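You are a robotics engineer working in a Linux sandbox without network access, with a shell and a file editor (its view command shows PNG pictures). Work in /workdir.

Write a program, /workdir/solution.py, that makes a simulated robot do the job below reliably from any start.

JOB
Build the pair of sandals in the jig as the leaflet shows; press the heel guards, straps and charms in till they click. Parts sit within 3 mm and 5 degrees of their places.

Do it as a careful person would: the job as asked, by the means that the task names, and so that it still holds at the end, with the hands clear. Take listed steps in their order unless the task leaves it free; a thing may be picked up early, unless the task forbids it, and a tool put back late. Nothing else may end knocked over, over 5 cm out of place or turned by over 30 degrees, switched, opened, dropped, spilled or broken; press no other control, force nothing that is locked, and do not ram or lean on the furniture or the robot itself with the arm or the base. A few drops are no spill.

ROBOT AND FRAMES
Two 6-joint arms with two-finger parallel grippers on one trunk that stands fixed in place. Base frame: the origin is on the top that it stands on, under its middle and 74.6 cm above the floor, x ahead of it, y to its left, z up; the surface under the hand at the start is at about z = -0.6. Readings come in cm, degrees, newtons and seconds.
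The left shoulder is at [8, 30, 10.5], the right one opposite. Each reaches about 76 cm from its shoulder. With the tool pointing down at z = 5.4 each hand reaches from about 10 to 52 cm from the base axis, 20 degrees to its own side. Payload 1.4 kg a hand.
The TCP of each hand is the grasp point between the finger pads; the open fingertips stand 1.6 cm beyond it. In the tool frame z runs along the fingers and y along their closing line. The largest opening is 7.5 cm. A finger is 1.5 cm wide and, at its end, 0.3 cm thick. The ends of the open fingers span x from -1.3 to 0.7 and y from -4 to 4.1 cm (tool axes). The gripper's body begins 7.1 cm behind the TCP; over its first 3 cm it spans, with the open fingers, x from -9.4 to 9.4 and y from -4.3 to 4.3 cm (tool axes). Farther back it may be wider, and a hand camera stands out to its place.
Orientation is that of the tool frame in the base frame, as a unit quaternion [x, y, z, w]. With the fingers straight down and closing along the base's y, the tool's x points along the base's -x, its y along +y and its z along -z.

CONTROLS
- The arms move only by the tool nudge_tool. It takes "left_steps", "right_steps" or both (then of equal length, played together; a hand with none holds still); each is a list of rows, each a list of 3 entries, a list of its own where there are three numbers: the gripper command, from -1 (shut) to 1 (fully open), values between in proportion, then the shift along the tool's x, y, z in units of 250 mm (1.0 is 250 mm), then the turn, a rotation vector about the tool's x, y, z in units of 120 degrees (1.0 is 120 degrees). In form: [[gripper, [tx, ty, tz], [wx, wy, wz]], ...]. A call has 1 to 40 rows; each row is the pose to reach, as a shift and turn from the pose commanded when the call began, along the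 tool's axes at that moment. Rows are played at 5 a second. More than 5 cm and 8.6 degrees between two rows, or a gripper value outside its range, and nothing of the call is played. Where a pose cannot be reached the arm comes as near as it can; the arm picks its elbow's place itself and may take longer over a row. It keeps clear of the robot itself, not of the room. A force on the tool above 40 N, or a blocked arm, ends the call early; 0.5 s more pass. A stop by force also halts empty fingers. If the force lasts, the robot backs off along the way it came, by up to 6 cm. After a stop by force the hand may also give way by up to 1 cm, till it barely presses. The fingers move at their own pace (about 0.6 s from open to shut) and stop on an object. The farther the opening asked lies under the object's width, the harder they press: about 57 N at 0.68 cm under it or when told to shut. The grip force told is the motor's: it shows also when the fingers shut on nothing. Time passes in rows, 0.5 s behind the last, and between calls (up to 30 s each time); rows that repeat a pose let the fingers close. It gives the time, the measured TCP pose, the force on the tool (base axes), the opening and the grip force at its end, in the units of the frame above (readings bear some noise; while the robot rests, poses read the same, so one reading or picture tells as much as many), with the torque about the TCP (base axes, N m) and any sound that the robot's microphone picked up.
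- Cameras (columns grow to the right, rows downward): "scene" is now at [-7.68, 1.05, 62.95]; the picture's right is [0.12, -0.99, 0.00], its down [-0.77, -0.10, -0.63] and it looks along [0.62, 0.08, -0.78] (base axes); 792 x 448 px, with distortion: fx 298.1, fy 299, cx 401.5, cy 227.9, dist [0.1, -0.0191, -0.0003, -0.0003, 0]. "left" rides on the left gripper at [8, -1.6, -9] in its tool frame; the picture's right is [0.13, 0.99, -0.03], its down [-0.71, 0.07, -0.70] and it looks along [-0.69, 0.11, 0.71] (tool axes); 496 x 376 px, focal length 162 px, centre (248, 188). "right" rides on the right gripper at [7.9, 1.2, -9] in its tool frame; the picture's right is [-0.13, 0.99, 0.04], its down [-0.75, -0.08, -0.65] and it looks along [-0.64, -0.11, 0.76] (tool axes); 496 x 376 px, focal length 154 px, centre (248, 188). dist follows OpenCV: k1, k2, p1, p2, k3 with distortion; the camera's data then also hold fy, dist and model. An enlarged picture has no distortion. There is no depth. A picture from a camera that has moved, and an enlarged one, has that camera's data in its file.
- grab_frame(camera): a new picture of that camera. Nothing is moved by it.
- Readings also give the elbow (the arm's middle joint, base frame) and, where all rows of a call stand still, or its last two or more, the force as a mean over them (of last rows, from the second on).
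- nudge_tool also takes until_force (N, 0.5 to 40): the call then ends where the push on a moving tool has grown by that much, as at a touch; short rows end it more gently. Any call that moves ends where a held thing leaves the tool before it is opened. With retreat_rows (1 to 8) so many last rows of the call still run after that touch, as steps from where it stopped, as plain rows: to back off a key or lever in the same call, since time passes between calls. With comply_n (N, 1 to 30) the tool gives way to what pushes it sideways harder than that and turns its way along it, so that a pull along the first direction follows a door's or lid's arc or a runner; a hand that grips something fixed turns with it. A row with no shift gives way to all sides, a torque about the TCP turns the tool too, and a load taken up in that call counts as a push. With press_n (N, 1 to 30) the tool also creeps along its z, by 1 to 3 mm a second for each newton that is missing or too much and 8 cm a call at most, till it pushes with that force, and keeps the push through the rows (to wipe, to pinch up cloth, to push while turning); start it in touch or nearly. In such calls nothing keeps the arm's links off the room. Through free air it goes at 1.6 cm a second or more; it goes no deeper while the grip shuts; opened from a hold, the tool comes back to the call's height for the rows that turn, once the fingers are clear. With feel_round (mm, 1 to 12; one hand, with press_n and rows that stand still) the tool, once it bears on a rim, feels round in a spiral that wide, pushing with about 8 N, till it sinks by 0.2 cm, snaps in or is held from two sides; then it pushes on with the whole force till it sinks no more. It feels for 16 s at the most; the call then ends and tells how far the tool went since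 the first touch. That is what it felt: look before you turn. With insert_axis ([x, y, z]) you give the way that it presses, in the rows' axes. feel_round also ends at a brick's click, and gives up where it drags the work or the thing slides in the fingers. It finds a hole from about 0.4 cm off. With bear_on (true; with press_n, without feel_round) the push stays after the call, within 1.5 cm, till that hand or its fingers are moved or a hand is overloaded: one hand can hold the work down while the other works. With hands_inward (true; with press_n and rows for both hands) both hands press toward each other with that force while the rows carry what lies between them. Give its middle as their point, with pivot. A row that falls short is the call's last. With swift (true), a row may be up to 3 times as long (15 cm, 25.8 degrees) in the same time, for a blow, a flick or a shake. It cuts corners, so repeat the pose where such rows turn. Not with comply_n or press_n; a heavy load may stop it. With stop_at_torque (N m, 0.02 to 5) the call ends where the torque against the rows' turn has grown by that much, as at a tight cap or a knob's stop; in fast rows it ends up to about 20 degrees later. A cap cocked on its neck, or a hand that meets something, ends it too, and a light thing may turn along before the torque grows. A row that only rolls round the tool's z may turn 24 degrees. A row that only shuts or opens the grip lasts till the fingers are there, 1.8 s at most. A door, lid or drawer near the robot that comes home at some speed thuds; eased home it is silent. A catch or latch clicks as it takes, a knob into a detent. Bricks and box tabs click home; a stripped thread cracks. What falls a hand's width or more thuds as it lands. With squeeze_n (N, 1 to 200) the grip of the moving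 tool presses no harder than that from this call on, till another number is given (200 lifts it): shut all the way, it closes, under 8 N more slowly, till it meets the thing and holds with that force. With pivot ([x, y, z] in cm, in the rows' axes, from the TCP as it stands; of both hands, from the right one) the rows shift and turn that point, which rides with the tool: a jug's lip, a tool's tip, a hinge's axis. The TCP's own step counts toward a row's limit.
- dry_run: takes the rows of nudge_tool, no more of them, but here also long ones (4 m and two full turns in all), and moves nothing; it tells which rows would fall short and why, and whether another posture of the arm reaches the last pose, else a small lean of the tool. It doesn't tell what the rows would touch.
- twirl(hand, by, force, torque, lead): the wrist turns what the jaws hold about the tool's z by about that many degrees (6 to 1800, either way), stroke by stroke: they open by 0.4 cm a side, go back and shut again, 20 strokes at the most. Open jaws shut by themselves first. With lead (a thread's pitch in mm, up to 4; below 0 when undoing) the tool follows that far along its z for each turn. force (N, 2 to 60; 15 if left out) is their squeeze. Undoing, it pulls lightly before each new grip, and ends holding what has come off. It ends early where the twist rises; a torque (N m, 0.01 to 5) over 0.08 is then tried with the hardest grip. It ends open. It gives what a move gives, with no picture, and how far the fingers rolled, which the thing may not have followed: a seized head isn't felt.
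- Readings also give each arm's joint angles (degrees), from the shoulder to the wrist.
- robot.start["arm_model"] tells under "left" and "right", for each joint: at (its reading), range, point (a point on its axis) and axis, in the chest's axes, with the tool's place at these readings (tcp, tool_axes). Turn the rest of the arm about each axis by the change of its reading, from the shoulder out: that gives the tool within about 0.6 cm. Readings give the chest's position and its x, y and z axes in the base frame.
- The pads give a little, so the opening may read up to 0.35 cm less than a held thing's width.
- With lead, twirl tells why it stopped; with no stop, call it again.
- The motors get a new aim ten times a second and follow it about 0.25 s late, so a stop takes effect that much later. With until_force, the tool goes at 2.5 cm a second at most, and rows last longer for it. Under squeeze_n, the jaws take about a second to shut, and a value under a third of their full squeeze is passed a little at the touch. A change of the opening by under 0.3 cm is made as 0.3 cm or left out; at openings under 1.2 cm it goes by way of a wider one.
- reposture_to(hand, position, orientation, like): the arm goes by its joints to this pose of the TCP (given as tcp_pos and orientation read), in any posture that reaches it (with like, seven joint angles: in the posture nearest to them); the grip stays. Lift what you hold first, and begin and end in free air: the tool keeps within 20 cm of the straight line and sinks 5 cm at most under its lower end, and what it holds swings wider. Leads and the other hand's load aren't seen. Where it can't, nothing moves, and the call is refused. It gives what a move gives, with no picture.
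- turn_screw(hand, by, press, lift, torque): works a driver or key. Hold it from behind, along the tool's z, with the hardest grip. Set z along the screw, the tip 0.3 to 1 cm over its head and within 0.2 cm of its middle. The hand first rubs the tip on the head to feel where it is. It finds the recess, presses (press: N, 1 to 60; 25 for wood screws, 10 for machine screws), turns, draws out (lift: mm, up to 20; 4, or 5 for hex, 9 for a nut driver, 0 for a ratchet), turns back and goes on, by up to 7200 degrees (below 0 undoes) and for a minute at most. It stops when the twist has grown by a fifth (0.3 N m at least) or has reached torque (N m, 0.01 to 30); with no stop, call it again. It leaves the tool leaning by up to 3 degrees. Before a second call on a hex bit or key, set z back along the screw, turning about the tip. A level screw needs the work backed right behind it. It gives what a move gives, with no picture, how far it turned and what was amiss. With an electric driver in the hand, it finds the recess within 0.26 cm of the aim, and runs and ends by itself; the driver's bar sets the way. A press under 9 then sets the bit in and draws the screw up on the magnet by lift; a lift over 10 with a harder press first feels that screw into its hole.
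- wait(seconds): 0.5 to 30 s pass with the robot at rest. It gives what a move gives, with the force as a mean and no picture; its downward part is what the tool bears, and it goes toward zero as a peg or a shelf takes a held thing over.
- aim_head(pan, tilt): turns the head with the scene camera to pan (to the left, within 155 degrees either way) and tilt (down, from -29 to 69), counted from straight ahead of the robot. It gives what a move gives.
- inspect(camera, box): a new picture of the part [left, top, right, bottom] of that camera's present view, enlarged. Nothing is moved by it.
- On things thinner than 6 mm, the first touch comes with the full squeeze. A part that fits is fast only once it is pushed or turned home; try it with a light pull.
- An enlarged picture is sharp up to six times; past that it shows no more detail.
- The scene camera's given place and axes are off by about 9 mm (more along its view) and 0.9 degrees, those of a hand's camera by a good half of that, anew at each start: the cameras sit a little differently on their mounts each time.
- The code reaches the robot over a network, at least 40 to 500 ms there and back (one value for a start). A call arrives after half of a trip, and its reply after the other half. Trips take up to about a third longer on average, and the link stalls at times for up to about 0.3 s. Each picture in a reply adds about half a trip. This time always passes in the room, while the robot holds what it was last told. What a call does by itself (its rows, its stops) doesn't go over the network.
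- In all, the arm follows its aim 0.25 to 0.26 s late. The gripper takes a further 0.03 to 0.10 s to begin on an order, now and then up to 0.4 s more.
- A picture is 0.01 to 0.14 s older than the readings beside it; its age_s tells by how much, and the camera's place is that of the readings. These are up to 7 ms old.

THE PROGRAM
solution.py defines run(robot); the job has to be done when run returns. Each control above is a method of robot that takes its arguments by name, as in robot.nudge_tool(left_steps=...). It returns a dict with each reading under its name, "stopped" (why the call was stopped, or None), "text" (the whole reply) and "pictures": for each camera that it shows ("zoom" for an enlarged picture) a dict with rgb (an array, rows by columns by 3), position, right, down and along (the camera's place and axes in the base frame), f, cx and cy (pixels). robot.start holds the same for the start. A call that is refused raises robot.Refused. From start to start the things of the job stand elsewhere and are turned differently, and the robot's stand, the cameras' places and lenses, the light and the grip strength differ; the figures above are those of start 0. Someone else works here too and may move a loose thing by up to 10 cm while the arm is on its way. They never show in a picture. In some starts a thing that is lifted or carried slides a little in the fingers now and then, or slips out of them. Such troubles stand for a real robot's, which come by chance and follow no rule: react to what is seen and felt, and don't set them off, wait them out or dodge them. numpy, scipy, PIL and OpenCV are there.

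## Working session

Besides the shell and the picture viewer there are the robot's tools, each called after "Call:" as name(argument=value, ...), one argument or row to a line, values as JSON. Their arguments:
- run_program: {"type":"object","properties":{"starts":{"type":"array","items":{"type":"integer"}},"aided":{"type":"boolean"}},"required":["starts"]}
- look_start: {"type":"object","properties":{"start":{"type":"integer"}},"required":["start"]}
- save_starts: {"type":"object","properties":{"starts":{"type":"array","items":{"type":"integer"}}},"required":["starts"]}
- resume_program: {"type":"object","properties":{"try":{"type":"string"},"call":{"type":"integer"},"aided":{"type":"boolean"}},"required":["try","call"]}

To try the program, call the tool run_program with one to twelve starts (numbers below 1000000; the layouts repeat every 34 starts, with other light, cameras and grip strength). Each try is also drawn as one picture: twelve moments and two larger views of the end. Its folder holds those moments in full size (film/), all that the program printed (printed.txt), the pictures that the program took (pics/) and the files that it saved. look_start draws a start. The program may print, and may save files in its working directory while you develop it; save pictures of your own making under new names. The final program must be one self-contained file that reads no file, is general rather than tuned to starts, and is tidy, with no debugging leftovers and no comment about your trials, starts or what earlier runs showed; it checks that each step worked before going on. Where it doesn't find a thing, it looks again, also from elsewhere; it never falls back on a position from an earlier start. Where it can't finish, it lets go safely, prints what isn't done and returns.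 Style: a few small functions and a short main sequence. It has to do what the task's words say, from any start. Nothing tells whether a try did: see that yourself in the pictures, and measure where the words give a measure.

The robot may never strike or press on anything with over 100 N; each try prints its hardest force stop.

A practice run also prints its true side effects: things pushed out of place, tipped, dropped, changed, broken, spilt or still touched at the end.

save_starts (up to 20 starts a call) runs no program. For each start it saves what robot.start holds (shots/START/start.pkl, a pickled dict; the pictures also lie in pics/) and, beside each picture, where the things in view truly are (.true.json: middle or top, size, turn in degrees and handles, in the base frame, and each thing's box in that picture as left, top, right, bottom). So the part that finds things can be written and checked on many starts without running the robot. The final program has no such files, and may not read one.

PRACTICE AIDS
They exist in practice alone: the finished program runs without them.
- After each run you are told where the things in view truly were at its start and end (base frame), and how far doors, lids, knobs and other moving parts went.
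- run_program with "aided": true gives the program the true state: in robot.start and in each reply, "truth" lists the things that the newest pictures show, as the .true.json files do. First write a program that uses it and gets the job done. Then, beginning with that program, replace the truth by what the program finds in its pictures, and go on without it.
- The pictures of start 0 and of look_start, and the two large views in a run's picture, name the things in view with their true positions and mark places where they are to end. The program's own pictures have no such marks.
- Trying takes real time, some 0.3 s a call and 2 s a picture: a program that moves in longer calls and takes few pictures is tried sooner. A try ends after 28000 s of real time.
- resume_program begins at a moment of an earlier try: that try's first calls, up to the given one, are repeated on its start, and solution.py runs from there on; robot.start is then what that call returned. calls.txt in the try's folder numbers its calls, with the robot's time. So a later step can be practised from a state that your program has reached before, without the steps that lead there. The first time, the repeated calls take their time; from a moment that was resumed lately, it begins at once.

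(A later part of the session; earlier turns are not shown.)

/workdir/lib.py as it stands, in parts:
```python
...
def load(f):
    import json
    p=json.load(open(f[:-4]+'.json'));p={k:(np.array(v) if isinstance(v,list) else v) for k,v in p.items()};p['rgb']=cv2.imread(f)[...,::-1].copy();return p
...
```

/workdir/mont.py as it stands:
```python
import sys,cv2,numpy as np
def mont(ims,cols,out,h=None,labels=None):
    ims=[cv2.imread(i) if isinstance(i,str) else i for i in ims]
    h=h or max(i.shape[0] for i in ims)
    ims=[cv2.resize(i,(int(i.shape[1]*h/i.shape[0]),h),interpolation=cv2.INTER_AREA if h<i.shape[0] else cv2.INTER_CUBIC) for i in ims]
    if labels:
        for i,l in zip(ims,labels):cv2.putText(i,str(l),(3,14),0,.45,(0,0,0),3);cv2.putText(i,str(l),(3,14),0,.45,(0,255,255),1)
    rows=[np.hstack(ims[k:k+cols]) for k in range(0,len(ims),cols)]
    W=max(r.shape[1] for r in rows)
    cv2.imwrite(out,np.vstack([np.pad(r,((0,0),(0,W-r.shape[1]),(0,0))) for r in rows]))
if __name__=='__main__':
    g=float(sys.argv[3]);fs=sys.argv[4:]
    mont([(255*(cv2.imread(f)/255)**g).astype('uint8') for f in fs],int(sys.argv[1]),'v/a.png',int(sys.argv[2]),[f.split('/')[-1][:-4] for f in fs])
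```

```bash
cd /workdir; cat src/9_skills.py
```

```text
# ------------------------------------------------------------------ looking

def detail_support(mesh, detail, T, view, blockers):
    """How well the view shows the edges that the mask picks out."""
    picked = copy.copy(mesh)
    picked.weight = mesh.weight * detail
    return support(picked, T, view, blockers, max(1, .06 * view.focal[0] / norm(T[:3, 3] - view.T[:3, 3])))


def right_way_round(strap, mesh, T, view, blockers, trust):
    """A strap's ends differ only by its tabs: the pose, turned round if these match better that way by more than the trust."""
    _, y, z = strap.mesh.points.T
    tabs = (z < 1.2) * ((abs(mesh.along[:, 1]) < .5) | (y > 1.7))
    kept, turned = (detail_support(mesh, tabs, way, view, blockers) for way in T @ folds(2))
    return T @ turn('z', 180 * (turned > kept + trust))


def is_empty_pocket(bench, part, T, view, blockers):
    """The jig's pockets look like soles, but have no wells."""
    filled = any(other.kind == 'footbed' and other.host is part and other.carried for other in bench.parts)
    wells = (abs(part.mesh.points - (0, 0, -.8)) < (1.9, 7, .7)).all(1)
    return part.kind == 'sole' and not filled and bench.jig.distance_to([T[:3, 3]]) < 0 and detail_support(part.mesh, wells, T, view, blockers) < -4


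def refit(bench, arm, thing, spread, guesses=None, axes=np.eye(3), mesh=None):
    """Takes a picture and fits a thing whose pose is nearly known: the pose and the share of edges that match."""
    guesses, mesh = np.array(guesses or [thing.T]), mesh or thing.mesh
    middles, blockers = move(guesses, mesh.middle), bench.blockers(arm, thing)
    view = arm.view(middles.mean(0), mesh.size + 1.5 + np.ptp(middles[:, 2]))
    per_cm = view.focal[0] / norm(middles[0] - view.T[:3, 3])
    scales = np.geomspace(max(3, per_cm * spread[0] / 3), max(1, per_cm * .035), 4)[[0, 1, 2, 3, 3]]
    fits = [fit(mesh, guess, [view], spread, blockers, scales, axes) for guess in guesses]
    while len(fits) < 8 and max(share for _, share in fits) < .55:
        start = nudged(guesses[0], np.kron(np.eye(2), axes) @ RANDOM.normal(0, spread))
        fits.append(fit(mesh, guesses[0], [view], spread, blockers, scales, axes, start))
    T, share = max(fits, key=lambda found: found[1])
    if len(guesses) == 1:  # a small thing's size tells little of its distance
        sight = unit(move(T, mesh.middle) - view.T[:3, 3])
        off, way = np.array([move(T, mesh.middle) - middles[0], sight]) @ axes / spread[:3]
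        T = pose(-sight * (off @ way) / (way @ way + (mesh.size / .3) ** 2)) @ T
        if thing.kind == 'strap' and not thing.placed and share > .55:
            T = right_way_round(thing, mesh, T, view, blockers, .7)
    log('  refit', thing.name, share, gap(guesses[0], T)); snap(view, thing, T, blockers, None if mesh is thing.mesh else (arm.grasp, min(1, (arm.width + .03) / arm.span)))  # DEV
    return T, share


def locate(bench, arm, host):
    """Where this hand's camera sees a thing that should stand still."""
    fits = [refit(bench, arm, host, (.15, .15, .12, .6, .6, 1))]
    if fits[0][1] < .5:
        fits.append(refit(bench, arm, host, (.45, .45, .25, 1, 1, 1.5)))
    T, share = max(fits, key=lambda found: found[1])
    displaced = share > .55 and (abs(gap(host.T, T)) > (.7, .7, .55, 5, 5, 5)).any()
    if host.host and (share < .33 or displaced):
        for part in bench.parts:
            part.placed &= part.kind != 'sole' or part not in (host, host.host)
        raise Trouble('the %s has left its place' % host.name)
    return T if share > .42 else host.T


def nearest_seat(part):
    return part.look_alike(part.seats[0], part.T)


def misfit(part):
    """How far a part is from its seat: sideways, upward at its worst corner, and turned about the vertical."""
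    seat, hull = nearest_seat(part), part.mesh.hull
    off = gap(seat @ pose(part.mesh.middle), part.T @ pose(part.mesh.middle))
    return norm(off[:2]), (move(part.T, hull) - move(seat, hull))[:, 2].max(), abs(off[5]) * (len(part.symmetry) < 20)


def in_its_host(part):
    toppled = part.kind == 'charm' and tilt(part.T) > 35
    return part.host is not None and part.host.placed and misfit(part)[0] < 1.5 and misfit(part)[1] > -1 and not toppled


def find_in_seat(bench, arm, part):
    """Looks whether a part stands in its seat, at whatever depth."""
    seen = locate(bench, arm, part.host) @ inv(part.host.T)
    guesses = [lift(height) @ seen @ nearest_seat(part) for height in np.arange(0, part.entry + .4, .25)]
    T, share = refit(bench, arm, part, (.15, .15, .2, 5, 5, 6), guesses)
    found = share > .5 and move(T, part.mesh.middle)[2] > move(guesses[0], part.mesh.middle)[2] - .45
    if found:
        part.T, part.seen_closely = inv(seen) @ T, True
    return found


def possible_poses(part, slanting):
    """Sets of poses that a part may have near its supposed place, at rest or leaning on something, each with how unlikely it is."""
    if part.outlines:
        turns = turn('z', heading(part.T) + np.array([-4, -2, 0, 2, 4, 176, 178, 180, 182, 184]))
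        slants = pose(R=spin(np.array(list(itertools.product((-8, 0, 8), (-20, 0, 20), [0])) if slanting else [(0, 0, 0)], float)))
        return [(pose(part.middle) @ (turns[:, None] @ slants).reshape(-1, 4, 4) @ pose(-part.mesh.middle), 0)]
    if slanting:
        turns = Rotation.from_quat(RANDOM.normal(size=(4, 40 + 160 // len(part.symmetry), 4)).reshape(-1, 4)).as_matrix()
        return [(poses, 0) for poses in np.split(pose(part.middle) @ pose(R=turns) @ pose(-part.mesh.middle), 4)]
    others = [(part.poses_at(part.middle, 12, [rest]), .1 * np.exp(-steadiness(part.mesh, rest) / 4)) for rest in part.rests]
    return [(part.T[None], 0), *others]


def recognise(bench, arm, part):
    """Searches a close picture for a part that may lie any way round near its supposed place."""
    doubtful = part.kind == 'charm' or part.kind == 'sole' and not part.confirmed
    if not doubtful and in_its_host(part) and find_in_seat(bench, arm, part):
        return True
    reach, enough = 1.2 if part.outlines else 2, .49 if 'cloud' in part.name else .56
    view, fingers = arm.view(part.middle, part.mesh.size + 2 * reach), move(arm.tool, finger_triangles(arm.width))
    twins = [other for other in bench.loose() if other.kind == part.kind and part.outlines] or [part]
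    heights, options = bench.heights(part), []
    for slanting in (False, True):
        spread = (1, 1, .3, 1, 1, 10) if part.outlines and not slanting else (1, 1, 1, 8, 8, 15)
        for one, (poses, doubt) in itertools.product(twins, possible_poses(part, slanting)):
            score, T, share = best_pose(one, poses, view, reach, spread, 2 + 3 // len(part.rests), fingers)
            score *= not is_empty_pocket(bench, one, T, view, fingers)
            adrift = abs(hover(one, T, heights)) * (not in_its_host(part))
            worth = score - doubt - .08 * slanting - np.interp(adrift, (.25, .9), (0, .15))
            options.append((worth, max(score, min(share - .08, score + .15)) - .05 * slanting, T, one))
        _, score, T, found = max(options, key=lambda option: option[0])
        log(' recognise', part.name, '->', found.name, score, gap(part.T, T), 'tilt', tilt(T), 'low', move(T, part.mesh.hull)[:, 2].min(), 'SLANT' * slanting); snap(view, found, T)  # DEV
        if not .2 < score < enough + .1 * (part.carried and bench.jig.distance_to(part.outline) < 0):
            break
    if score > enough:
        if part.kind == 'strap':
            T = right_way_round(part, part.mesh, min(T @ folds(2), key=lambda way: norm(gap(way, part.T))), view, fingers, .15 * part.confirmed)
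        T, part.T = found.look_alike(T, part.T), found.T
        bench.confirm(found, T)
    return score > enough and found is part


def examine(bench, part):
    """Looks at a part, and at what lies close to it, with a hand's camera."""
    if part.T is None:
        bench.find(part)
    for _ in range(3):
        for _, sight, q, arm in bench.viewpoints(part.middle, part.mesh.size, part.sights[-2:])[:1]:
            part.sights.append(sight)
            with contextlib.suppress(Trouble):
                bench.go(arm, q, WIDEST)
                if recognise(bench, arm, part):
                    return [recognise(bench, arm, other) for other in bench.neighbours(part, 3) if not other.seen_closely]
    part.lose()
    raise Trouble('the %s is not where it was seen' % part.name)


# ------------------------------------------------------------------ taking and placing

def check_hold(bench, arm):
    """Measures how the part sits in the hand, where it may have turned or slid."""
    part = arm.load
    part.T = arm.tool @ inv(arm.grasp)
    mesh = part.mesh if part.kind == 'charm' else part.mesh.squashed(arm.grasp, min(1, (arm.width + .03) / arm.span))
    T, share = refit(bench, arm, part, (.15, .06, .15, 2, 4, 4), None, arm.tool[:3, :3], mesh)
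    if share < .6:
        pinch = arm.tool @ lift(TIP - .5)
        swung = pinch @ turn('y', np.arange(-30, 31, 15)) @ inv(pinch) @ part.T
        guesses = [T @ turn('z', angle) for T in swung for angle in (range(-45, 46, 15) if part.kind == 'charm' else [0])]
        wider = refit(bench, arm, part, (.4, .1, .4, 6, 10, 10), guesses, arm.tool[:3, :3], mesh)
        T, share = wider if wider[1] > share + (.18 if part.kind == 'charm' else .06) else (T, share)
    if share < .46 or arm.width < .4 * arm.span:
        raise Trouble('the %s does not sit in the hand as it should' % part.name)
    supposed, part.T, arm.grasp = part.T, T, inv(T) @ arm.tool
    if norm(gap(supposed, T)) > 120:
        raise Trouble('the %s is the wrong way round in the hand' % part.name)


def feel_beside(bench, arm, part, T):
    """Touches the surface beside a part, if the fingers get there from the pose: how much higher it is than thought."""
    room, level = bench.room(part), move(part.T, part.mesh.hull)[:, 2].min()
    points = move(T, np.vstack([finger_points(arm.width), BODY]))
    lowest = points[points[:, 2].argmin()]
    flat = room.headroom(room.wide, points) > lowest[2] - level - .05 and Room.chart.lookup(room.fine, lowest) > level - .1
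    return arm.touch_down(T, level) - level if flat and lowest[2] < level + 1.2 else np.inf


def approach(bench, arm, part, T, opening):
    """Brings the hand over the pose and takes a last look at the part from there: its pose and the share of edges that match."""
    above = lift(HANDLING[part.kind].rise) @ T
    bench.go(arm, arm.joints(above), opening)
    arm.glide(above, 4)
    return refit(bench, arm, part, (.25, .25, .15, 2, 2, 5))


def still_there(bench, arm, part):
    """After a doubtful look: the part's pose, if it lies about as it did."""
    supposed = part.T
    if recognise(bench, arm, part) and (abs(gap(supposed, part.T)) < (1, 1, .5, 12, 12, 12)).all():
        return part.T
    part.seen_closely = False
    raise Trouble('the %s has moved' % part.name)


def close_in(bench, part, plan):
    """Brings the open fingers round the part, feeling for the height of a small one. Returns the part's pose."""
    arm = plan.arm
    T, share = approach(bench, arm, part, part.T @ plan.grasp, plan.opening)
    if share < .58 or norm(gap(part.T, T)) > 120:
        T = still_there(bench, arm, part)
    arm.glide(lift(HANDLING[part.kind].rise - .6) @ T @ plan.grasp, 3)
    higher = feel_beside(bench, arm, part, T @ plan.grasp) if part.mesh.size < 5 and not in_its_host(part) else np.inf
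    log('  felt', higher)  # DEV
    if abs(higher) < .55:
        felt = lift(part.middle[2] + higher - move(T, part.mesh.middle)[2]) @ T
        T, share = refit(bench, arm, part, (.3, .3, .04, 2, 2, 5), [felt])
        if share < .48:
            part.seen_closely = False
            raise Trouble('the %s has moved' % part.name)
    if arm.settle(T @ plan.grasp, .1 if part.kind == 'charm' else .13) > .5:
        arm.rise(2)
        part.seen_closely = False
        raise Trouble('the fingers do not get down to the %s' % part.name)
    return T


def seize(bench, part, plan):
    """Closes the fingers on a part. Returns the tool's pose."""
    arm, handling = plan.arm, HANDLING[part.kind]
    part.failed_holds.append((arm.side, plan.grasp))
    part.T = T = close_in(bench, part, plan)
    tool = arm.tool
    if part.kind == 'guard':  # held tighter, it springs from the fingers or is too narrow for its slot
        arm.grip(plan.width + .25)
        arm.grip(plan.width - (.14 if plan.place.is_seat else .45 if in_its_host(part) else .3))
    else:
        arm.pinch(handling.squeeze)
    log(' gripped', part.name, 'width', arm.width, 'of', plan.width, 'force', arm.reply[arm.side + '_gripper_force'], gap(tool, arm.tool))  # DEV
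    arm.load, arm.handled, arm.grasp, arm.span = part, part, inv(T) @ tool, plan.width
    part.seen_closely, part.carried, part.sights = False, True, []
    arm.grasp = arm.grasp @ pose((0, (inv(arm.grasp) @ plan.grasp)[1, 3], 0))
    if not (.5 if part.kind == 'strap' else .8) * plan.width - .35 < arm.width < plan.width + .3:
        let_go(arm, plan.opening, handling.rise)
        raise Trouble('the fingers missed the %s' % part.name)
    return tool


def take(bench, part, plan):
    start, part.presses = seize(bench, part, plan), 0
    plan.arm.glide(lift(HANDLING[part.kind].rise) @ start, 2)
    if in_its_host(part) and part.host is not bench.jig:
        leave_behind(bench, plan.arm, part.host, start)
    check_hold(bench, plan.arm)


def leave_behind(bench, arm, host, start):
    """Makes sure that a part has come out of its host; if the host has come along, puts both back."""
    try:
        locate(bench, arm, host)
    except Trouble:
        arm.glide(start, 4, .3)
        let_go(arm, arm.span + 1, 3)
        raise


def let_go(arm, opening, rise):
    """Opens the fingers and rises. Fingers that wedge in a recess are eased out of it, or they would lift the sandal."""
    if arm.load:
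        arm.load.T = arm.tool @ inv(arm.grasp)
    arm.load = None
    arm.grip(opening)
    for _ in range(4):
        if arm.width < arm.opening - .35:
            log('  wedged', arm.width, arm.opening)  # DEV
            arm.grip(arm.width - .3)
            arm.rise(.35)
            arm.grip(opening)
    arm.rise(rise)


def press(arm, T, point, force):
    """Presses down harder and harder till the part clicks, and eases off without pulling at it."""
    part, reached = arm.handled, 0
    with contextlib.suppress(Trouble):  # the jolt of a click may stop the arm
        for level in np.linspace(0, force, int(force // 7) + 2)[1:]:
            if not part.clicked and gap(T, arm.tool)[2] > -1 - reached / 20:
                arm.push(T, point, np.r_[np.linspace(reached, level, 4)[1:], level, level])
                reached = level
                log('  push', level, arm.reply[arm.side + '_contact_force'], gap(T, arm.tool))  # DEV
        arm.push(arm.tool if part.clicked else T, point, np.r_[np.linspace(reached, 0, int(reached // 4) + 2)[1:], 0, 0])


def enter(bench, arm, host, seat, for_good):
< truncated lines 283-287 >
...rm.grasp, 6)
        check_hold(bench, arm)
        target = locate(bench, arm, host) @ seat
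        rim = lift(part.entry) @ target @ arm.grasp
        corners = move(inv(arm.grasp), part.mesh.hull[move(target, part.mesh.hull)[:, 2].argsort()[:40]])
        deepest = move(rim, finger_points(arm.width))[:, 2].min() - move(rim, corners)[:, 2].min()
        arm.settle(lift(.25) @ rim, .09, corners)
        arm.glide(lift(-.5) @ rim, 6, .2)
        for reach in (.12, .22, 0):
            depth = (move(rim, corners) - move(arm.tool, corners))[:, 2].mean()
            log('  depth', depth, deepest, gap(rim, arm.tool))  # DEV
            if part.clicked or depth > enough or depth > deepest - .15 and not (reach and part.kind == 'charm'):
                return target
            if reach:
                arm.stir(lift(-depth) @ rim, move(rim, corners).mean(0), reach, 32 * reach / part.mesh.size * (part.kind != 'charm'), force)
    raise Trouble('the %s does not go into the %s' % (part.name, host.name))


def best_lean(bench, arm, seat):
    """How far the hand can tip the held heel guard back over its slot, and whether it can hold it there at all."""
    leans = np.array([14., 10, 7, 3, 0])
    costs = workable(arm, tipped_back(arm.load, seat, 0, 0, leans), present_hold(arm), -leans[:, None], bench.room(), .6)[:, 0]
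    return leans[np.minimum(costs, 99 + leans).argmin()], np.isfinite(costs).any()


def hook_in(bench, arm, host, seat):
    """Sets a heel guard's back behind the footbed and rights it, which guides it into its slot. Returns the seat's pose."""
    part, target = arm.load, host.T @ seat
    for other in bench.parts:  # the footbed may shift meanwhile, and will be checked again
        other.placed &= other.kind != 'footbed' or other.host is not host
    for tried in range(3):
        lean, possible = best_lean(bench, arm, target)
        if tried and not possible:
            break
        arm.glide(tipped_back(part, target, -.3, .6, lean) @ arm.grasp, 6)
        check_hold(bench, arm)
        target = locate(bench, arm, host) @ seat
        aim = lift((0, .2, -.2)[part.misses % 3]) @ target
        foot = part.mesh.hull[move(target, part.mesh.hull)[:, 2] < move(target, part.mesh.middle)[2]]
        arm.settle(tipped_back(part, aim, -.3, .3, lean) @ arm.grasp, .09, move(inv(arm.grasp), foot))
        for T in tipped_back(part, aim, .15, .08, lean), tipped_back(part, target, .13, -.45, lean), tipped_back(part, target, .03, -.6, 0):
            arm.glide(T @ arm.grasp, 6, .3)
        check_hold(bench, arm)
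        depth = part.entry - (move(part.T, foot) - move(target, foot))[:, 2].max()
        log('  depth', depth, gap(target, part.T))  # DEV
        if depth > .2 and norm(gap(target, part.T)[3:]) < 12:
            return target
        part.misses += 1
        arm.rise(1)
    raise Trouble('the %s does not go into the %s' % (part.name, host.name))


def put(bench, plan):
    """Carries the held part to its place, as squarely as the hand can hold it there, and lets go of it."""
    arm, part, (host, T, *_) = plan.arm, plan.arm.load, plan.place
    handling, leans = HANDLING[part.kind], np.arange(-12., 13, 2)
    poses = leaning(T, arm.grasp[:3, 1], leans)
    costs = workable(arm, lift(plan.place.short + .15) @ poses, present_hold(arm), abs(leans)[:, None], bench.room(), handling.rise - .5)[:, 0]
    lean = leans[np.minimum(costs, 99 + abs(leans)).argmin()] * (len(part.rests) > 1)
    log(' put', part.name, host and host.name, costs.min(), 'lean', lean, 'grasp off', gap(np.eye(4), inv(plan.grasp) @ arm.grasp))  # DEV
    entry = 0 if host is None else part.entry
    target = leaning(T, arm.grasp[:3, 1], lean)
    bench.go(arm, arm.joints(lift(min(handling.rise, entry + 1.5)) @ target @ arm.grasp))
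    if host is None:
        with contextlib.suppress(Trouble):
            check_hold(bench, arm)
        arm.glide(lift(-.1 - move(target, part.mesh.hull)[:, 2].min()) @ target @ arm.grasp, 8, .4)
    else:
        seat = inv(host.T) @ target
        target = hook_in(bench, arm, host, seat) if part.kind == 'guard' else enter(bench, arm, host, seat, plan.place.is_seat)
        goal = lift(max(0, handling.short - .2)) @ target @ arm.grasp
        arm.glide(goal, 3, .3)
        if plan.place.is_seat and not handling.short:
            force = handling.force if tilt(goal) > 155 and part.kind == 'charm' else 6
            press(arm, goal, move(target, (*part.mesh.middle[:2], 0)), force)
    narrow = host is not None and part.kind == 'cushion'  # opened wider, the fingers wedge in the sole's recess
    let_go(arm, arm.span + .3 if narrow else max(plan.opening, arm.width + .6), handling.rise)
    part.T = T
    return arm


def press_on_top(bench, part):
    """Presses a part home with the fingertips, which first work it toward its seat."""
    y, opening, ways = {'guard': (-1.45, 3.5, [0]), 'strap': (.6, 0, [0, 90])}.get(part.kind, (0, 0, [0, 90]))
    top = move(part.T, (0, y, 0))
    top[2] = move(part.T, part.mesh.hull)[:, 2].max() - .5 * (part.kind == 'sole')
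    grasps = make_grasps([((0, 0, 0), way, opening, way / 90) for way in ways], np.arange(-35., 36, 5), [(.07, 0, 0)], (0,))
    grasps = grasps._replace(cost=grasps.cost + 30 * (1 + grasps.pose[:, 2, 2]))
    costs = [workable(arm, lift(.6) @ pose([top]), grasps, grasps.cost[None] + (arm is not bench.active), bench.room(), 1)[0] for arm in bench.arms]
    if not np.isfinite(costs).any():
        raise Trouble('no hand gets at the %s' % part.name)
    which, k = np.unravel_index(np.argmin(costs), np.shape(costs))
    tips = move(grasps.pose[k], finger_points(opening))
    arm, T = bench.arms[which], pose(top - tips[tips[:, 2] < tips[:, 2].min() + .06].mean(0)) @ grasps.pose[k]
    bench.go(arm, arm.joints(lift(1.5) @ T), opening)
    arm.handled = part
    arm.settle(lift(.4) @ T, .12)
    arm.glide(lift(-.1) @ T, 2, .2)
    T = pose((*gap(part.T, nearest_seat(part))[:2], -.1)) @ T
    if HANDLING[part.kind].force < 10:
        arm.stir(lift(-.2) @ T, top, .2, 2)
    press(arm, T, top, HANDLING[part.kind].force)
    arm.rise(2)


def press_in_hand(bench, part):
    """Takes hold of a charm that stands loose in its hole, sets it straight and presses it home."""
    seat, handling = nearest_seat(part), HANDLING[part.kind]
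    for plan in moves(bench.arms, part, [Place(part.host, seat, is_seat=True)], bench.room(part))[:1]:
        seize(bench, part, plan)
        check_hold(bench, plan.arm)
        goal = pose(gap(seat, part.T)[:3]) @ seat @ plan.arm.grasp
        plan.arm.glide(goal, 6, .3)
        plan.arm.stir(goal, part.middle, .22, 0)
        press(plan.arm, goal, part.middle, handling.force)
        let_go(plan.arm, plan.opening, handling.rise)


# ------------------------------------------------------------------ the job

def carry(bench, part, plan):
    log(' direct' if plan.place.is_seat else ' aside', part.name, plan.arm.side, plan.cost, plan.place.host and plan.place.host.kind, plan.place.T[:2, 3], 'tilt', tilt(part.T), tilt(plan.place.T), 'tool', 180 - tilt(part.T @ plan.grasp), 180 - tilt(plan.place.T @ plan.grasp), 'pad', move(inv(plan.grasp), part.mesh.centre_of_mass)[::2], 'w', plan.width, plan.opening)  # DEV
    take(bench, part, plan)
    arm, part.failed_holds = put(bench, plan), []
    arm.least_gap = arm.other.least_gap = LEAST_GAP
    if plan.place.is_seat and find_in_seat(bench, arm, part) or part.clicked:
        make_fast(bench, part)


def slide(bench, part):
    """Slides a part a little way with the shut fingers, if that can be done."""
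    if not part.seen_closely:
        examine(bench, part)
    plan = best_slide(bench, part)
    if plan:
        arm, T, step, gain = plan
        log(' shove', part.name, arm.side, part.middle, step, 180 - tilt(T), 'side', T[2, 1], 'axis', abs(unit(step) @ part.T[:3, 2]))  # DEV
        start, share = approach(bench, arm, part, T, 0)
        start = start if share > .58 else part.T
        T = pose((move(start, part.mesh.middle) - part.middle) * (1, 1, 0)) @ T
        level = move(T, SHUT_TIPS)[:, 2].min() - .35
        arm.settle(T, .2)
        T = lift(np.clip(arm.touch_down(T, level) - level, -.3, .3) - .2) @ T
        log('  slide felt', move(arm.tool, finger_points(0))[:, 2].min() - level, 'tip', move(arm.tool, SHUT_TIPS)[:, 2].min() - level)  # DEV
        arm.glide(T, 2)
        arm.glide(pose(step) @ T, 2, .3)
        arm.glide(pose(step - .5 * unit(step) + (0, 0, .2)) @ T, 2)
        arm.rise(HANDLING[part.kind].rise + 1)
        arm.grip(next((width for width in (WIDEST, 5, 2.5) if self_gap(arm, arm.q, width) > 1), 0))
        part.seen_closely, part.failed_holds = False, []
        for share in (1, .2, .6):  # it may have slipped past the fingers on the way
            part.T = pose(share * gain) @ start
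            if recognise(bench, arm, part):
                break
        return True


def lay_down(bench, part, holds=None):
    """Carries a part to a free place elsewhere on the table, if that can be done."""
    if not part.seen_closely:
        examine(bench, part)
    room = bench.room(part)
    places = [place for place in table_places(part, bench.arms, room) if norm(place.T[:3, 3] - part.middle) > 10]
    for plan in moves(bench.arms, part, places, room, holds)[:1]:
        carry(bench, part, plan)
        return True


def fetch(bench, part):
    """Lays a part down by a makeshift hold, unless it has kept slipping from the fingers where it lies."""
    return len(part.failed_holds) < 3 and any(lay_down(bench, part, holds) for holds in makeshift_grasps(part))


def set_aside(bench, part):
    """Moves a part to where there is more room; if no hand gets at it, a neighbour goes first."""
    near, further = ([other for other in bench.neighbours(part, reach) if part.made_way.count(other) < 2] for reach in (2, 13))
    for way, parts in (lay_down, [part, *near]), (fetch, [part]), (slide, [part]), (lay_down, further), (fetch, further), (slide, further):
        for one in parts:
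            if way(bench, (bench.lying_on(one) or [one])[0]):
                return part.made_way.append(one)
    part.failed_holds, part.made_way, part.seen_closely = [], [], False
    for arm in bench.arms:
        arm.least_gap = max(arm.least_gap - .3, -1.3)
    raise Trouble('no hand gets at the %s' % part.name)


def near_seat(part):
    """Whether a part lies so well in its seat that pressing will bring it home."""
    aside, high, turned = misfit(part)
    limit = part.entry + {'guard': -.1, 'strap': -.1, 'charm': -.2}.get(part.kind, .4)
    jammed = part.presses > (5 if part.kind == 'guard' else 2) and (high > .28 or HANDLING[part.kind].force > 10)
    return aside < .5 and -.6 < high < limit and turned < 12 and not jammed and not (part.turned_over and tilt(part.T) > 90)


def turn_over(part):
    """A heel guard's ends look alike, but only one of them clicks: notes that it stands on the wrong one."""
    log(' turn_over')  # DEV
    part.T, part.turned_over, part.presses = part.look_alike(part.T, part.T @ part.symmetry[int(tilt(part.T) < 90)]), True, 0


def make_fast(bench, part):
    """Presses on a part that lies in its seat, till it is home."""
    for pressed in range(3):
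        aside, high, turned = misfit(part)
        log(' misfit', part.name, aside, high, turned, 'clicked', part.clicked)  # DEV
        if part.clicked or (HANDLING[part.kind].force < 10 and aside < .25 and high < .28 and turned < 4.5):
            part.T, part.placed = nearest_seat(part), True
            return
        if not near_seat(part):
            break
        if part.kind == 'guard' and (pressed and high < .5 or part.presses > 4):
            return turn_over(part)
        part.presses += 1
        (press_in_hand if part.kind == 'charm' else press_on_top)(bench, part)
        examine(bench, part)
    raise Trouble('the %s is not in its seat' % part.name)


def advance(bench, part):
    """Takes the next step that brings the part to its seat."""
    examine(bench, part)
    if part.clicked or near_seat(part):
        return make_fast(bench, part)
    for other in bench.in_the_way(part):
        return set_aside(bench, other)
    plan = next_move(bench, part)
    return carry(bench, part, plan) if plan else set_aside(bench, part)


def free_hand(bench, arm):
    """Lays down what a hand still holds, on a free place if it can, or notes that it is lost."""
    part, room = arm.load, bench.room()
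    part.T = arm.tool @ inv(arm.grasp)
    if arm.width < .1 or arm.reply[arm.side + '_gripper_force'] < .25:
        arm.load = None
        return part.lose()
    if part.clicked:
        return let_go(arm, arm.width + .8, 2.5)
    for plan in moves([arm], part, table_places(part, [arm], room), room)[:2]:
        with contextlib.suppress(Trouble):
            return put(bench, plan) if arm.load else None
    points = np.vstack([move(inv(arm.grasp), part.mesh.points), BODY, finger_points(arm.width)])
    with contextlib.suppress(Trouble):
        arm.glide(lift(-max(room.headroom(room.fine, move(arm.tool, points)), 0)) @ arm.tool, 3)
    let_go(arm, arm.width + .8, 2.5)


def next_step(bench, parts):
    """What to do next, and to which part. All parts must be accounted for, since a stray one may lie in another's way."""
    for part in parts:
        if part.T is None or part.kind == 'charm' and not part.confirmed:
            return examine, part
    part = next(part for part in parts if not part.placed)
    for other in [] if in_its_host(part) else bench.in_the_way(part):
        return set_aside, other
    return advance, part


def attempt(bench, step, part):
    """Takes a step, and tidies up after a mishap. Returns what went wrong, if anything did."""
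    try:
        step(bench, part)
    except MISHAPS as trouble:
        log('TROUBLE', part.name, trouble if isinstance(trouble, Trouble) else 'CRASH ' + __import__('traceback').format_exc())  # DEV
        if bench.active.load:
            with contextlib.suppress(*MISHAPS):
                free_hand(bench, bench.active)
        return trouble


def build(bench):
    tries, trouble = Counter(), None
    while not all(part.placed for part in bench.parts):
        step, part = next_step(bench, bench.parts)
        tries[part] += 1 + 2 * (part.T is None)
        if tries[part] > 30:
            raise Trouble(trouble or 'the %s does not go into its place' % part.name)
        trouble = attempt(bench, step, part)


def run(robot):
    bench = None
    try:
        bench = Bench(robot)
        bench.prepare()
        build(bench)
    except (robot.Refused, *MISHAPS) as why:
        left = ', '.join(part.name for part in bench.parts if not part.placed) if bench else 'all parts'
        print('Stopped: %s. Not fitted: %s.' % (why, left))
    if bench:
        with contextlib.suppress(robot.Refused, *MISHAPS):
            for arm in bench.arms:
                if arm.load:
                    free_hand(bench, arm)
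        bench.raise_arms()
```

```bash
cd /workdir; ls runs/060_start404 | grep -v "^ck" | head -30; W=150 ./L 060_start404 "SLANT\|travelled\|refit" | awk '$1>165&&$1<480' | cut -c1-170 | head -90
```

```text
calls.txt
film
film.png
log.txt
pics
plan0032.pkl
plan0032.png
plan0120.pkl
plan0120.png
plan0282.pkl
plan0282.png
plan0311.pkl
plan0311.png
printed.txt
snaps
solution.py
170 == teal guard real 286 cpu 35
173 rec teal guard .92 [.3 -.5 .52 .73 -3.77 -.9] tilt 90.29 low -.1 
173 shove teal guard left [-8.54 22. 1.06] [2.65 -4.59 .] 44.4 side .7 axis .95
180 slide felt -.2 tip -.2
186 rec teal guard .67 [.41 2.7 -.06 -4.94 9.29 30.56] tilt 90.33 low -.13 
186 aside teal guard left 18.35 None [-38.34 -30.86] tilt 90.0 90.0 tool 30.08 30.08 pad [-.46 2.19] w 4.95 6.05
191 felt inf
197 gripped teal guard width 4.62 of 4.95 force .1 [-.12 .02 -. .02 .02 .11]
200 TROUBLE teal guard the teal guard does not sit in the hand as it should
202 look_over [-6.98 20.36 .] []
205 rec teal guard .91 [.14 .12 -.04 2.64 -.77 .53] tilt 90.08 low -.08 
206 rec right sole .18 [.91 -.56 -.38 -.78 7.62 178.06] tilt 1.21 low -.26 
206 aside teal guard left 35.26 None [-35.96 -27.18] tilt 90.0 90.0 tool 30.66 30.66 pad [.16 1.45] w 4.89 5.49
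212 felt inf
216 gripped teal guard width 4.64 of 4.89 force 1.5 [.03 .04 .04 .07 .02 -.06]
218 put teal guard None 1.02 lean .0 grasp off [-.11 -.02 -.06 .41 -.51 .24]
225 == yellow star real 374 cpu 40
225 aside yellow star right 13.37 None [27.25 -17.15] tilt .0 45.41 tool 42.0 3.41 pad [-.02 1.42] w 1.67 2.77
233 rec yellow star .07 [-.95 -.53 1.78 -11.71 .85 -6.57] tilt 11.73 low 1.76 
233 TROUBLE yellow star the yellow star has moved
235 rec yellow star .0 [.57 .59 -.48 12.16 -35.23 -10.92] tilt 37.21 low -.44 
238 rec yellow star -.0 [-.11 -2.65 .19 166.54 64.8 -7.53] tilt 175.04 low -.08 
246 rec yellow star .04 [1.36 1.18 1.19 .67 6.75 -.95] tilt 6.78 low 1.18 
246 TROUBLE yellow star the yellow star is not where it was seen
248 look_over [9.6 22.99 .] ['yellow star']
250 look_over [. . .] ['yellow star']
252 look_over [-17.27 -25.04 -.33] ['yellow star']
255 look_over [61.42 -10.65 -.54] ['yellow star']
316 rec yellow star .25 [-.99 .6 .69 -13.33 -108.42 1.04] tilt 70.74 low .65 
320 rec yellow star .05 [-.91 1.7 .74 178.12 -9.62 6.97] tilt 4.77 low .84 
322 rec yellow star .12 [-.6 1.14 -.01 -23.53 110.54 103.6] tilt 88.5 low -.07 
322 TROUBLE yellow star the yellow star is not where it was seen
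325 look_over [9. . .] ['yellow star']
327 look_over [. 9. .] ['yellow star']
329 look_over [-9. . .] ['yellow star']
331 look_over [-. -9. .] ['yellow star']
334 look_over [74.83 -6.16 -.54] ['yellow star']
336 look_over [57.12 -9.4 -.49] ['yellow star']
338 look_over [39.42 -12.64 -.44] ['yellow star']
340 look_over [21.71 -15.88 -.4] ['yellow star']
343 look_over [4.01 -19.12 -.35] ['yellow star']
345 look_over [-13.7 -22.36 -.3] ['yellow star']
347 look_over [-31.4 -25.59 -.26] ['yellow star']
350 look_over [71.59 11.54 -.22] ['yellow star']
352 look_over [53.88 8.3 -.17] ['yellow star']
354 look_over [36.18 5.06 -.13] ['yellow star']
356 look_over [18.47 1.82 -.08] ['yellow star']
359 look_over [.77 -1.42 -.03] ['yellow star']
361 look_over [-16.93 -4.65 .02] ['yellow star']
363 look_over [-34.64 -7.89 .06] ['yellow star']
367 look_over [68.35 29.24 .1] ['yellow star']
369 look_over [50.65 26. .15] ['yellow star']
372 look_over [32.94 22.76 .19] ['yellow star']
374 look_over [15.24 19.53 .24] ['yellow star']
379 look_over [-2.47 16.29 .29] ['yellow star']
381 look_over [-20.17 13.05 .34] ['yellow star']
383 look_over [-37.88 9.81 .38] ['yellow star']
386 look_over [78.06 -23.87 -.86] ['yellow star']
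390 look_over [60.36 -27.1 -.81] ['yellow star']
395 look_over [42.65 -30.34 -.76] ['yellow star']
397 look_over [24.95 -33.58 -.72] ['yellow star']
400 look_over [7.24 -36.82 -.67] ['yellow star']
403 look_over [-10.46 -40.06 -.62] ['yellow star']
405 look_over [-28.16 -43.3 -.57] ['yellow star']
410 rec yellow star .72 [-.04 1.15 -.11 -19.57 104.53 97.81] tilt 91.14 low -.15 
411 rec right sole .24 [-1.29 -.09 -.13 4.96 -.59 3.39] tilt .22 low .15 
413 rec right sole .23 [-.17 .16 -.6 4.21 -1.2 -1.] tilt .76 low -.4 
415 rec left sole .27 [-.58 -.24 .36 3.85 -1.15 2.59] tilt 1.11 low .55 
418 rec right sole .26 [.39 -.03 .21 4.79 -1.54 4.25] tilt 1.1 low .34 
418 TROUBLE yellow star the right sole is not where it was seen
418 == right sole real 619 cpu 70
420 look_over [2.82 13.94 .] ['right sole']
422 look_over [-45.34 -11.94 .] []
424 rec right sole .8 [.06 .11 -.04 .4 -.29 -.42] tilt .33 low -.0 
424 == yellow star real 629 cpu 72
424 aside yellow star left 13.39 None [22.38 -16.46] tilt 90.0 45.41 tool 24.0 20.59 pad [.39 1.63] w 1.67 2.77
429 rec yellow star .11 [-.05 .13 -.59 -49.12 -62.96 38.71] tilt 44.84 low -.38 
429 TROUBLE yellow star the yellow star has moved
431 rec yellow star .84 [-.07 -.07 -.05 1.38 -1.54 -.53] tilt 91.72 low -.09 
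431 aside yellow star left 16.05 None [-19.93 -3.36] tilt 90.0 45.41 tool 31.2 16.23 pad [.41 1.63] w 1.65 2.75
435 rec yellow star .14 [-.19 -1.35 .39 -70.32 63.86 -97.05] tilt 34.39 low .55 
435 TROUBLE yellow star the yellow star has moved
437 rec yellow star .2 [.02 .34 -.41 .13 .49 -.85] tilt 90.0 low -.42 
439 rec yellow star .68 [.06 -.01 -.03 37.87 137.94 1.1] tilt 90.93 low -.05 
439 aside yellow star left 17.42 None [-17.41 -4.71] tilt 90.0 45.41 tool 20.06 27.64 pad [.03 1.57] w 1.65 2.75
443 rec yellow star .17 [.06 .52 -.21 39.04 136.23 -11.7] tilt 82.0 low -.22 
443 TROUBLE yellow star the yellow star has moved
445 rec yellow star .78 [-.12 .05 -.11 2.09 -1.86 .23] tilt 92.5 low -.16 
445 aside yellow star left 18.02 None [23.77 -16.65] tilt 90.0 45.41 tool 24.0 20.59 pad [.39 1.63] w 1.67 2.77
449 rec yellow star .15 [.16 -.08 -.04 -1.64 -2.12 -2.09] tilt 89.01 low -.06 
```

```bash
cd /workdir; python3 - <<'E'
import json,glob
f=sorted(glob.glob('shots/30/*.true.json')+glob.glob('shots/30/pics/*.true.json'))
print(f)
for g in f[:3]:
    d=json.load(open(g))
    d=d if isinstance(d,list) else d.get('things',d)
    for t in (d if isinstance(d,list) else d.items()):
        s=str(t)
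        if 'holder' in s or 'jig' in s or 'rack' in s or 'stand' in s: print(s[:400])
E
```

```text
['shots/30/pics/000_left.true.json', 'shots/30/pics/000_right.true.json', 'shots/30/pics/000_scene.true.json']
```

```bash
cd /workdir; python3 - <<'E'
import json,glob
d=json.load(open('shots/30/pics/000_scene.true.json'))
print(type(d))
it=d if isinstance(d,list) else d.items()
for t in it: print(str(t)[:260])
E
cat snaps.py | head -30
```

```text
<class 'dict'>
('time_s', 0.0)
('things', [{'name': 'left-foot sandal sole', 'centre': [33.4, -27.0, 1.0], 'size': [7.0, 17.0, 2.1], 'yaw': -83.0, 'tilt': 0, 'foot_top_z': [0.0, 2.1], 'box': [493, 193, 539, 262]}, {'name': 'round heel cushion', 'centre': [19.1, 18.9, 0.4], 'size': [3.0, 3.0
from dev import *
import sys
def loadsnap(run,n):
    d=pickle.load(open(f'/workdir/runs/{run}/snaps/{int(n):04d}.pkl','rb'));d['view'].rgb=cv2.imdecode(d['view'].rgb,1);return d
rack,parts=make_parts();P={p.name:p for p in [rack,parts[0].host]+parts}
if __name__=='__main__':
    fs=[];run=None
    import os;args=[]
    for a in sys.argv[2:]:
        if 'start' in a:run=a;continue
        lo,hi=int(a.split('-')[0]),int(a.split('-')[-1]);args+=[(run,n) for n in range(lo,hi+1) if os.path.exists(f'runs/{run}/snaps/{n:04d}.pkl')]
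    for run,a in args:
        d=loadsnap(run,a);s=600/d['view'].rgb.shape[1]
        f=f'v/s_{run[-7:]}_{a}.png';cv2.imwrite(f,draw(d['view'],[(P[d['name']].mesh.squashed(*d['squash']) if d.get('squash') else P[d['name']].mesh,d['T'])],s,d['blockers']));fs.append(f)
    import subprocess;subprocess.run(['python3','mont.py',sys.argv[1],os.environ.get('H','220'),'1',*fs])
```

View /workdir/runs/060_start404/plan0032.png

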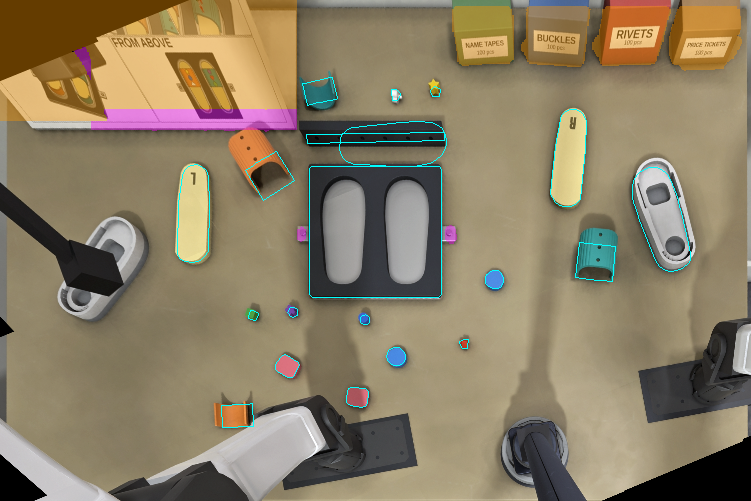

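```bash
cd /workdir; python3 - <<'E'
import json,glob
d=json.load(open('shots/30/pics/000_scene.true.json'))
for t in d['things']: print(t['name'],t['centre'],t['size'],t['yaw'],t['tilt'])
E
python3 mont.py 2 330 1 runs/060_start404/plan0120.png runs/060_start404/plan0282.png runs/060_start404/plan0311.png; ls runs/060_start404/film
```

```text
left-foot sandal sole [33.4, -27.0, 1.0] [7.0, 17.0, 2.1] -83.0 0
round heel cushion [19.1, 18.9, 0.4] [3.0, 3.0, 0.8] -29.0 0
square toe cushion [20.8, 36.3, 0.4] [3.4, 3.0, 0.8] -130.0 0
left-foot footbed [47.6, 46.7, 0.4] [4.9, 15.6, 0.9] 77.0 0
right-foot sandal sole [40.9, 61.9, 1.0] [7.0, 17.0, 2.1] -134.0 0
round heel cushion [28.5, 1.2, 0.4] [3.0, 3.0, 0.8] -16.0 0
square toe cushion [13.9, 26.2, 0.4] [3.4, 3.0, 0.8] 72.0 0
right-foot footbed [45.5, -14.0, 0.4] [4.9, 15.6, 0.9] 74.0 0
orange heel guard [14.5, 45.7, 1.0] [5.0, 2.1, 3.6] -97.0 90
orange sandal strap [52.1, 34.0, 2.3] [5.8, 5.6, 4.6] -68.0 0
yellow star charm [60.2, 5.2, 0.7] [1.7, 1.6, 1.4] -23.0 0
blue ball charm [25.9, 22.8, 0.7] [1.6, 1.6, 1.4] -54.0 0
white cloud charm [60.4, 11.2, 0.5] [1.8, 1.1, 1.4] 154.0 90
teal heel guard [62.6, 23.1, 1.0] [5.0, 2.1, 3.6] -89.0 90
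teal sandal strap [28.0, -15.0, 2.3] [5.8, 5.6, 4.6] -106.0 0
purple flower charm [29.2, 33.9, 0.7] [1.5, 1.5, 1.4] 133.0 0
00_0s.png
01_85s.png
02_137s.png
03_272s.png
04_525s.png
05_692s.png
06_958s.png
07_1183s.png
08_1619s.png
09_2214s.png
10_2454s.png
11_2823s.png
```

View /workdir/v/a.png

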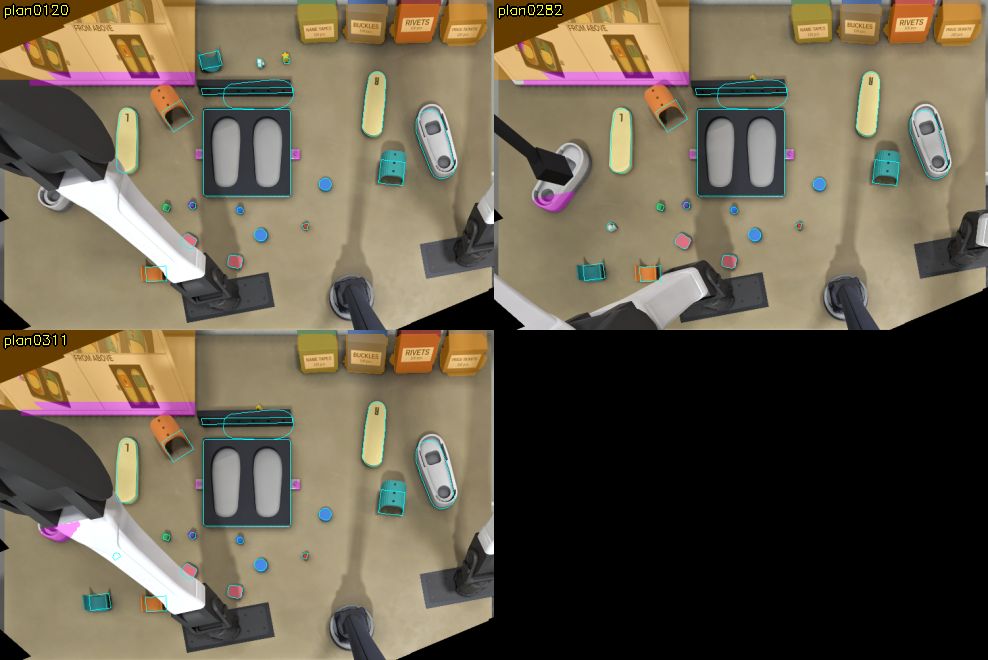

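```bash
cd /workdir; python3 mont.py 2 400 1 runs/060_start404/film/0[0567]*.png;  W=150 ./L 060_start404 "SLANT\|refit" | awk '$1>448&&$1<500' | cut -c1-170 | head -40
```

```text
449 rec yellow star .15 [.16 -.08 -.04 -1.64 -2.12 -2.09] tilt 89.01 low -.06 
449 TROUBLE yellow star the yellow star has moved
451 rec yellow star .19 [-.03 . -.11 .19 -.02 .41] tilt 90.19 low -.11 
453 rec yellow star .66 [.15 -.03 . 38. 137.19 1.14] tilt 91.09 low -.02 
453 aside yellow star left 18.79 None [26.33 -16.79] tilt 90.0 45.41 tool 20.06 27.64 pad [.36 1.62] w 1.65 2.75
457 rec yellow star .12 [-.2 -.8 .18 36.33 135.56 -3.69] tilt 86.98 low .15 
457 TROUBLE yellow star the yellow star has moved
459 rec yellow star .92 [-.15 .02 -.11 -.59 -1.09 1.11] tilt 89.71 low -.12 
459 aside yellow star left 20.94 None [23.28 -18.81] tilt 90.0 45.41 tool 31.2 16.23 pad [.41 1.63] w 1.65 2.75
463 felt inf
468 gripped yellow star width 1.47 of 1.65 force 50.3 [.05 -.06 . -.15 -.01 -.08]
470 put yellow star None 1.07 lean .0 grasp off [.06 .07 -.02 2.61 -.84 -2.]
476 == left sole real 708 cpu 84
480 rec left sole .95 [-.09 .21 -.4 .38 -.49 .63] tilt .49 low -.21 
480 aside left sole right 8.15 None [28.58 -15.97] tilt .0 .0 tool .0 .0 pad [-1.07 1.65] w 6.56 7.5
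484 felt inf
486 gripped left sole width 6.4 of 6.56 force 9.2 [-.08 -.03 . -.03 .07 .15]
488 put left sole None .03 lean .0 grasp off [.08 .03 -.17 .49 .67 .22]
495 rec left sole 1.09 [.03 -.03 -.24 -.88 1.11 .17] tilt 1.42 low -.34 
496 rec yellow star .86 [.35 .13 -.34 -27.38 41.02 -.43] tilt 45.99 low -.35 
```

View /workdir/v/a.png

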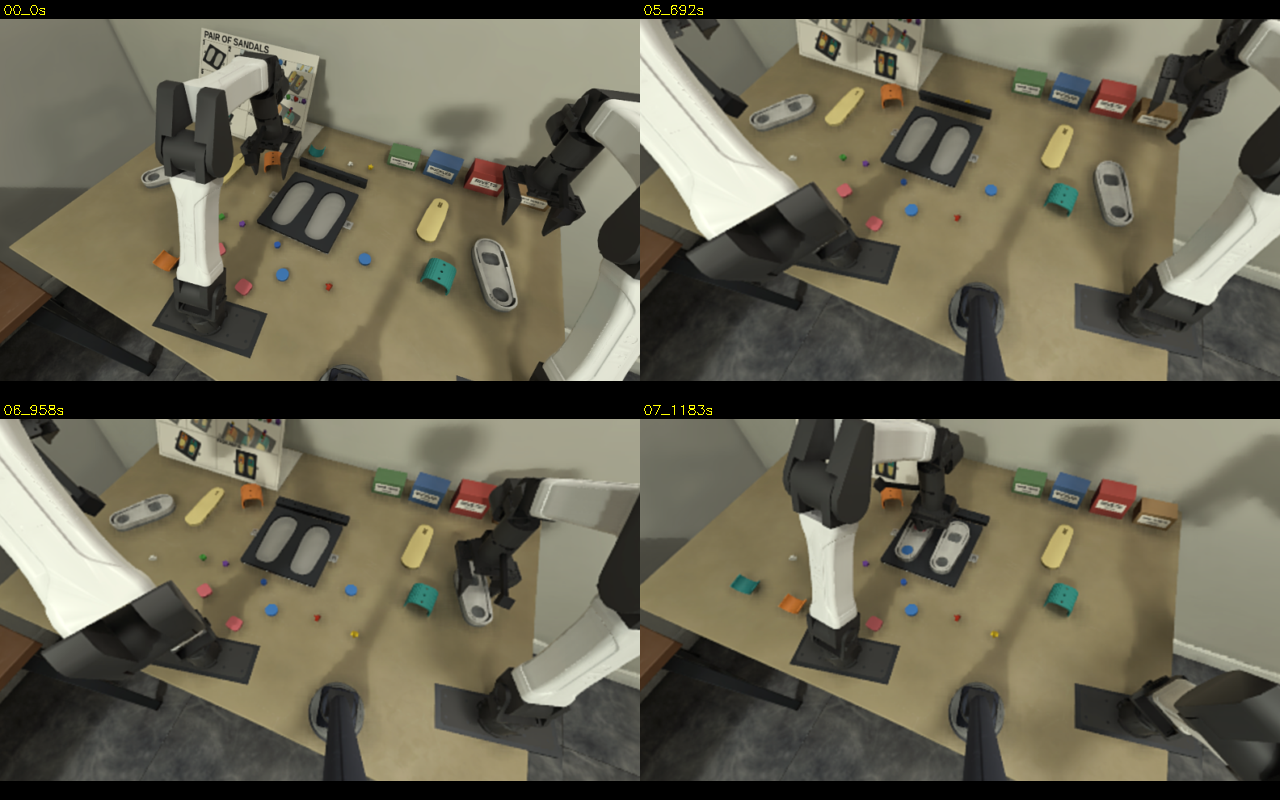

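```bash
cd /workdir; awk '$1>=424 && $1<=472' runs/060_start404/calls.txt | cut -c1-110 | head -50; H=200 python3 snaps.py 6 060_start404 408-470
```

```text
424 824.0 s inspect
425 830.4 s nudge_tool
426 835.8 s nudge_tool
427 837.8 s nudge_tool
428 837.9 s inspect
429 838.1 s inspect
430 842.6 s nudge_tool
431 842.7 s inspect
432 847.4 s nudge_tool
433 849.4 s nudge_tool
434 849.5 s inspect
435 849.7 s inspect
436 852.5 s nudge_tool
437 852.6 s inspect
438 857.4 s nudge_tool
439 857.5 s inspect
440 862.0 s nudge_tool
441 864.3 s nudge_tool
442 864.4 s inspect
443 864.6 s inspect
444 868.8 s nudge_tool
445 868.9 s inspect
446 874.2 s nudge_tool
447 876.4 s nudge_tool
448 876.4 s inspect
449 876.7 s inspect
450 879.3 s nudge_tool
451 879.4 s inspect
452 884.3 s nudge_tool
453 884.4 s inspect
454 888.8 s nudge_tool
455 890.8 s nudge_tool
456 890.9 s inspect
457 891.2 s inspect
458 895.5 s nudge_tool
459 895.5 s inspect
460 900.3 s nudge_tool
461 902.5 s nudge_tool
462 902.6 s inspect
463 904.5 s nudge_tool
464 907.9 s nudge_tool
465 911.1 s nudge_tool
466 914.3 s nudge_tool
467 917.7 s nudge_tool
468 919.1 s nudge_tool
469 921.1 s nudge_tool
470 921.2 s inspect
471 926.9 s nudge_tool
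472 927.8 s nudge_tool
```

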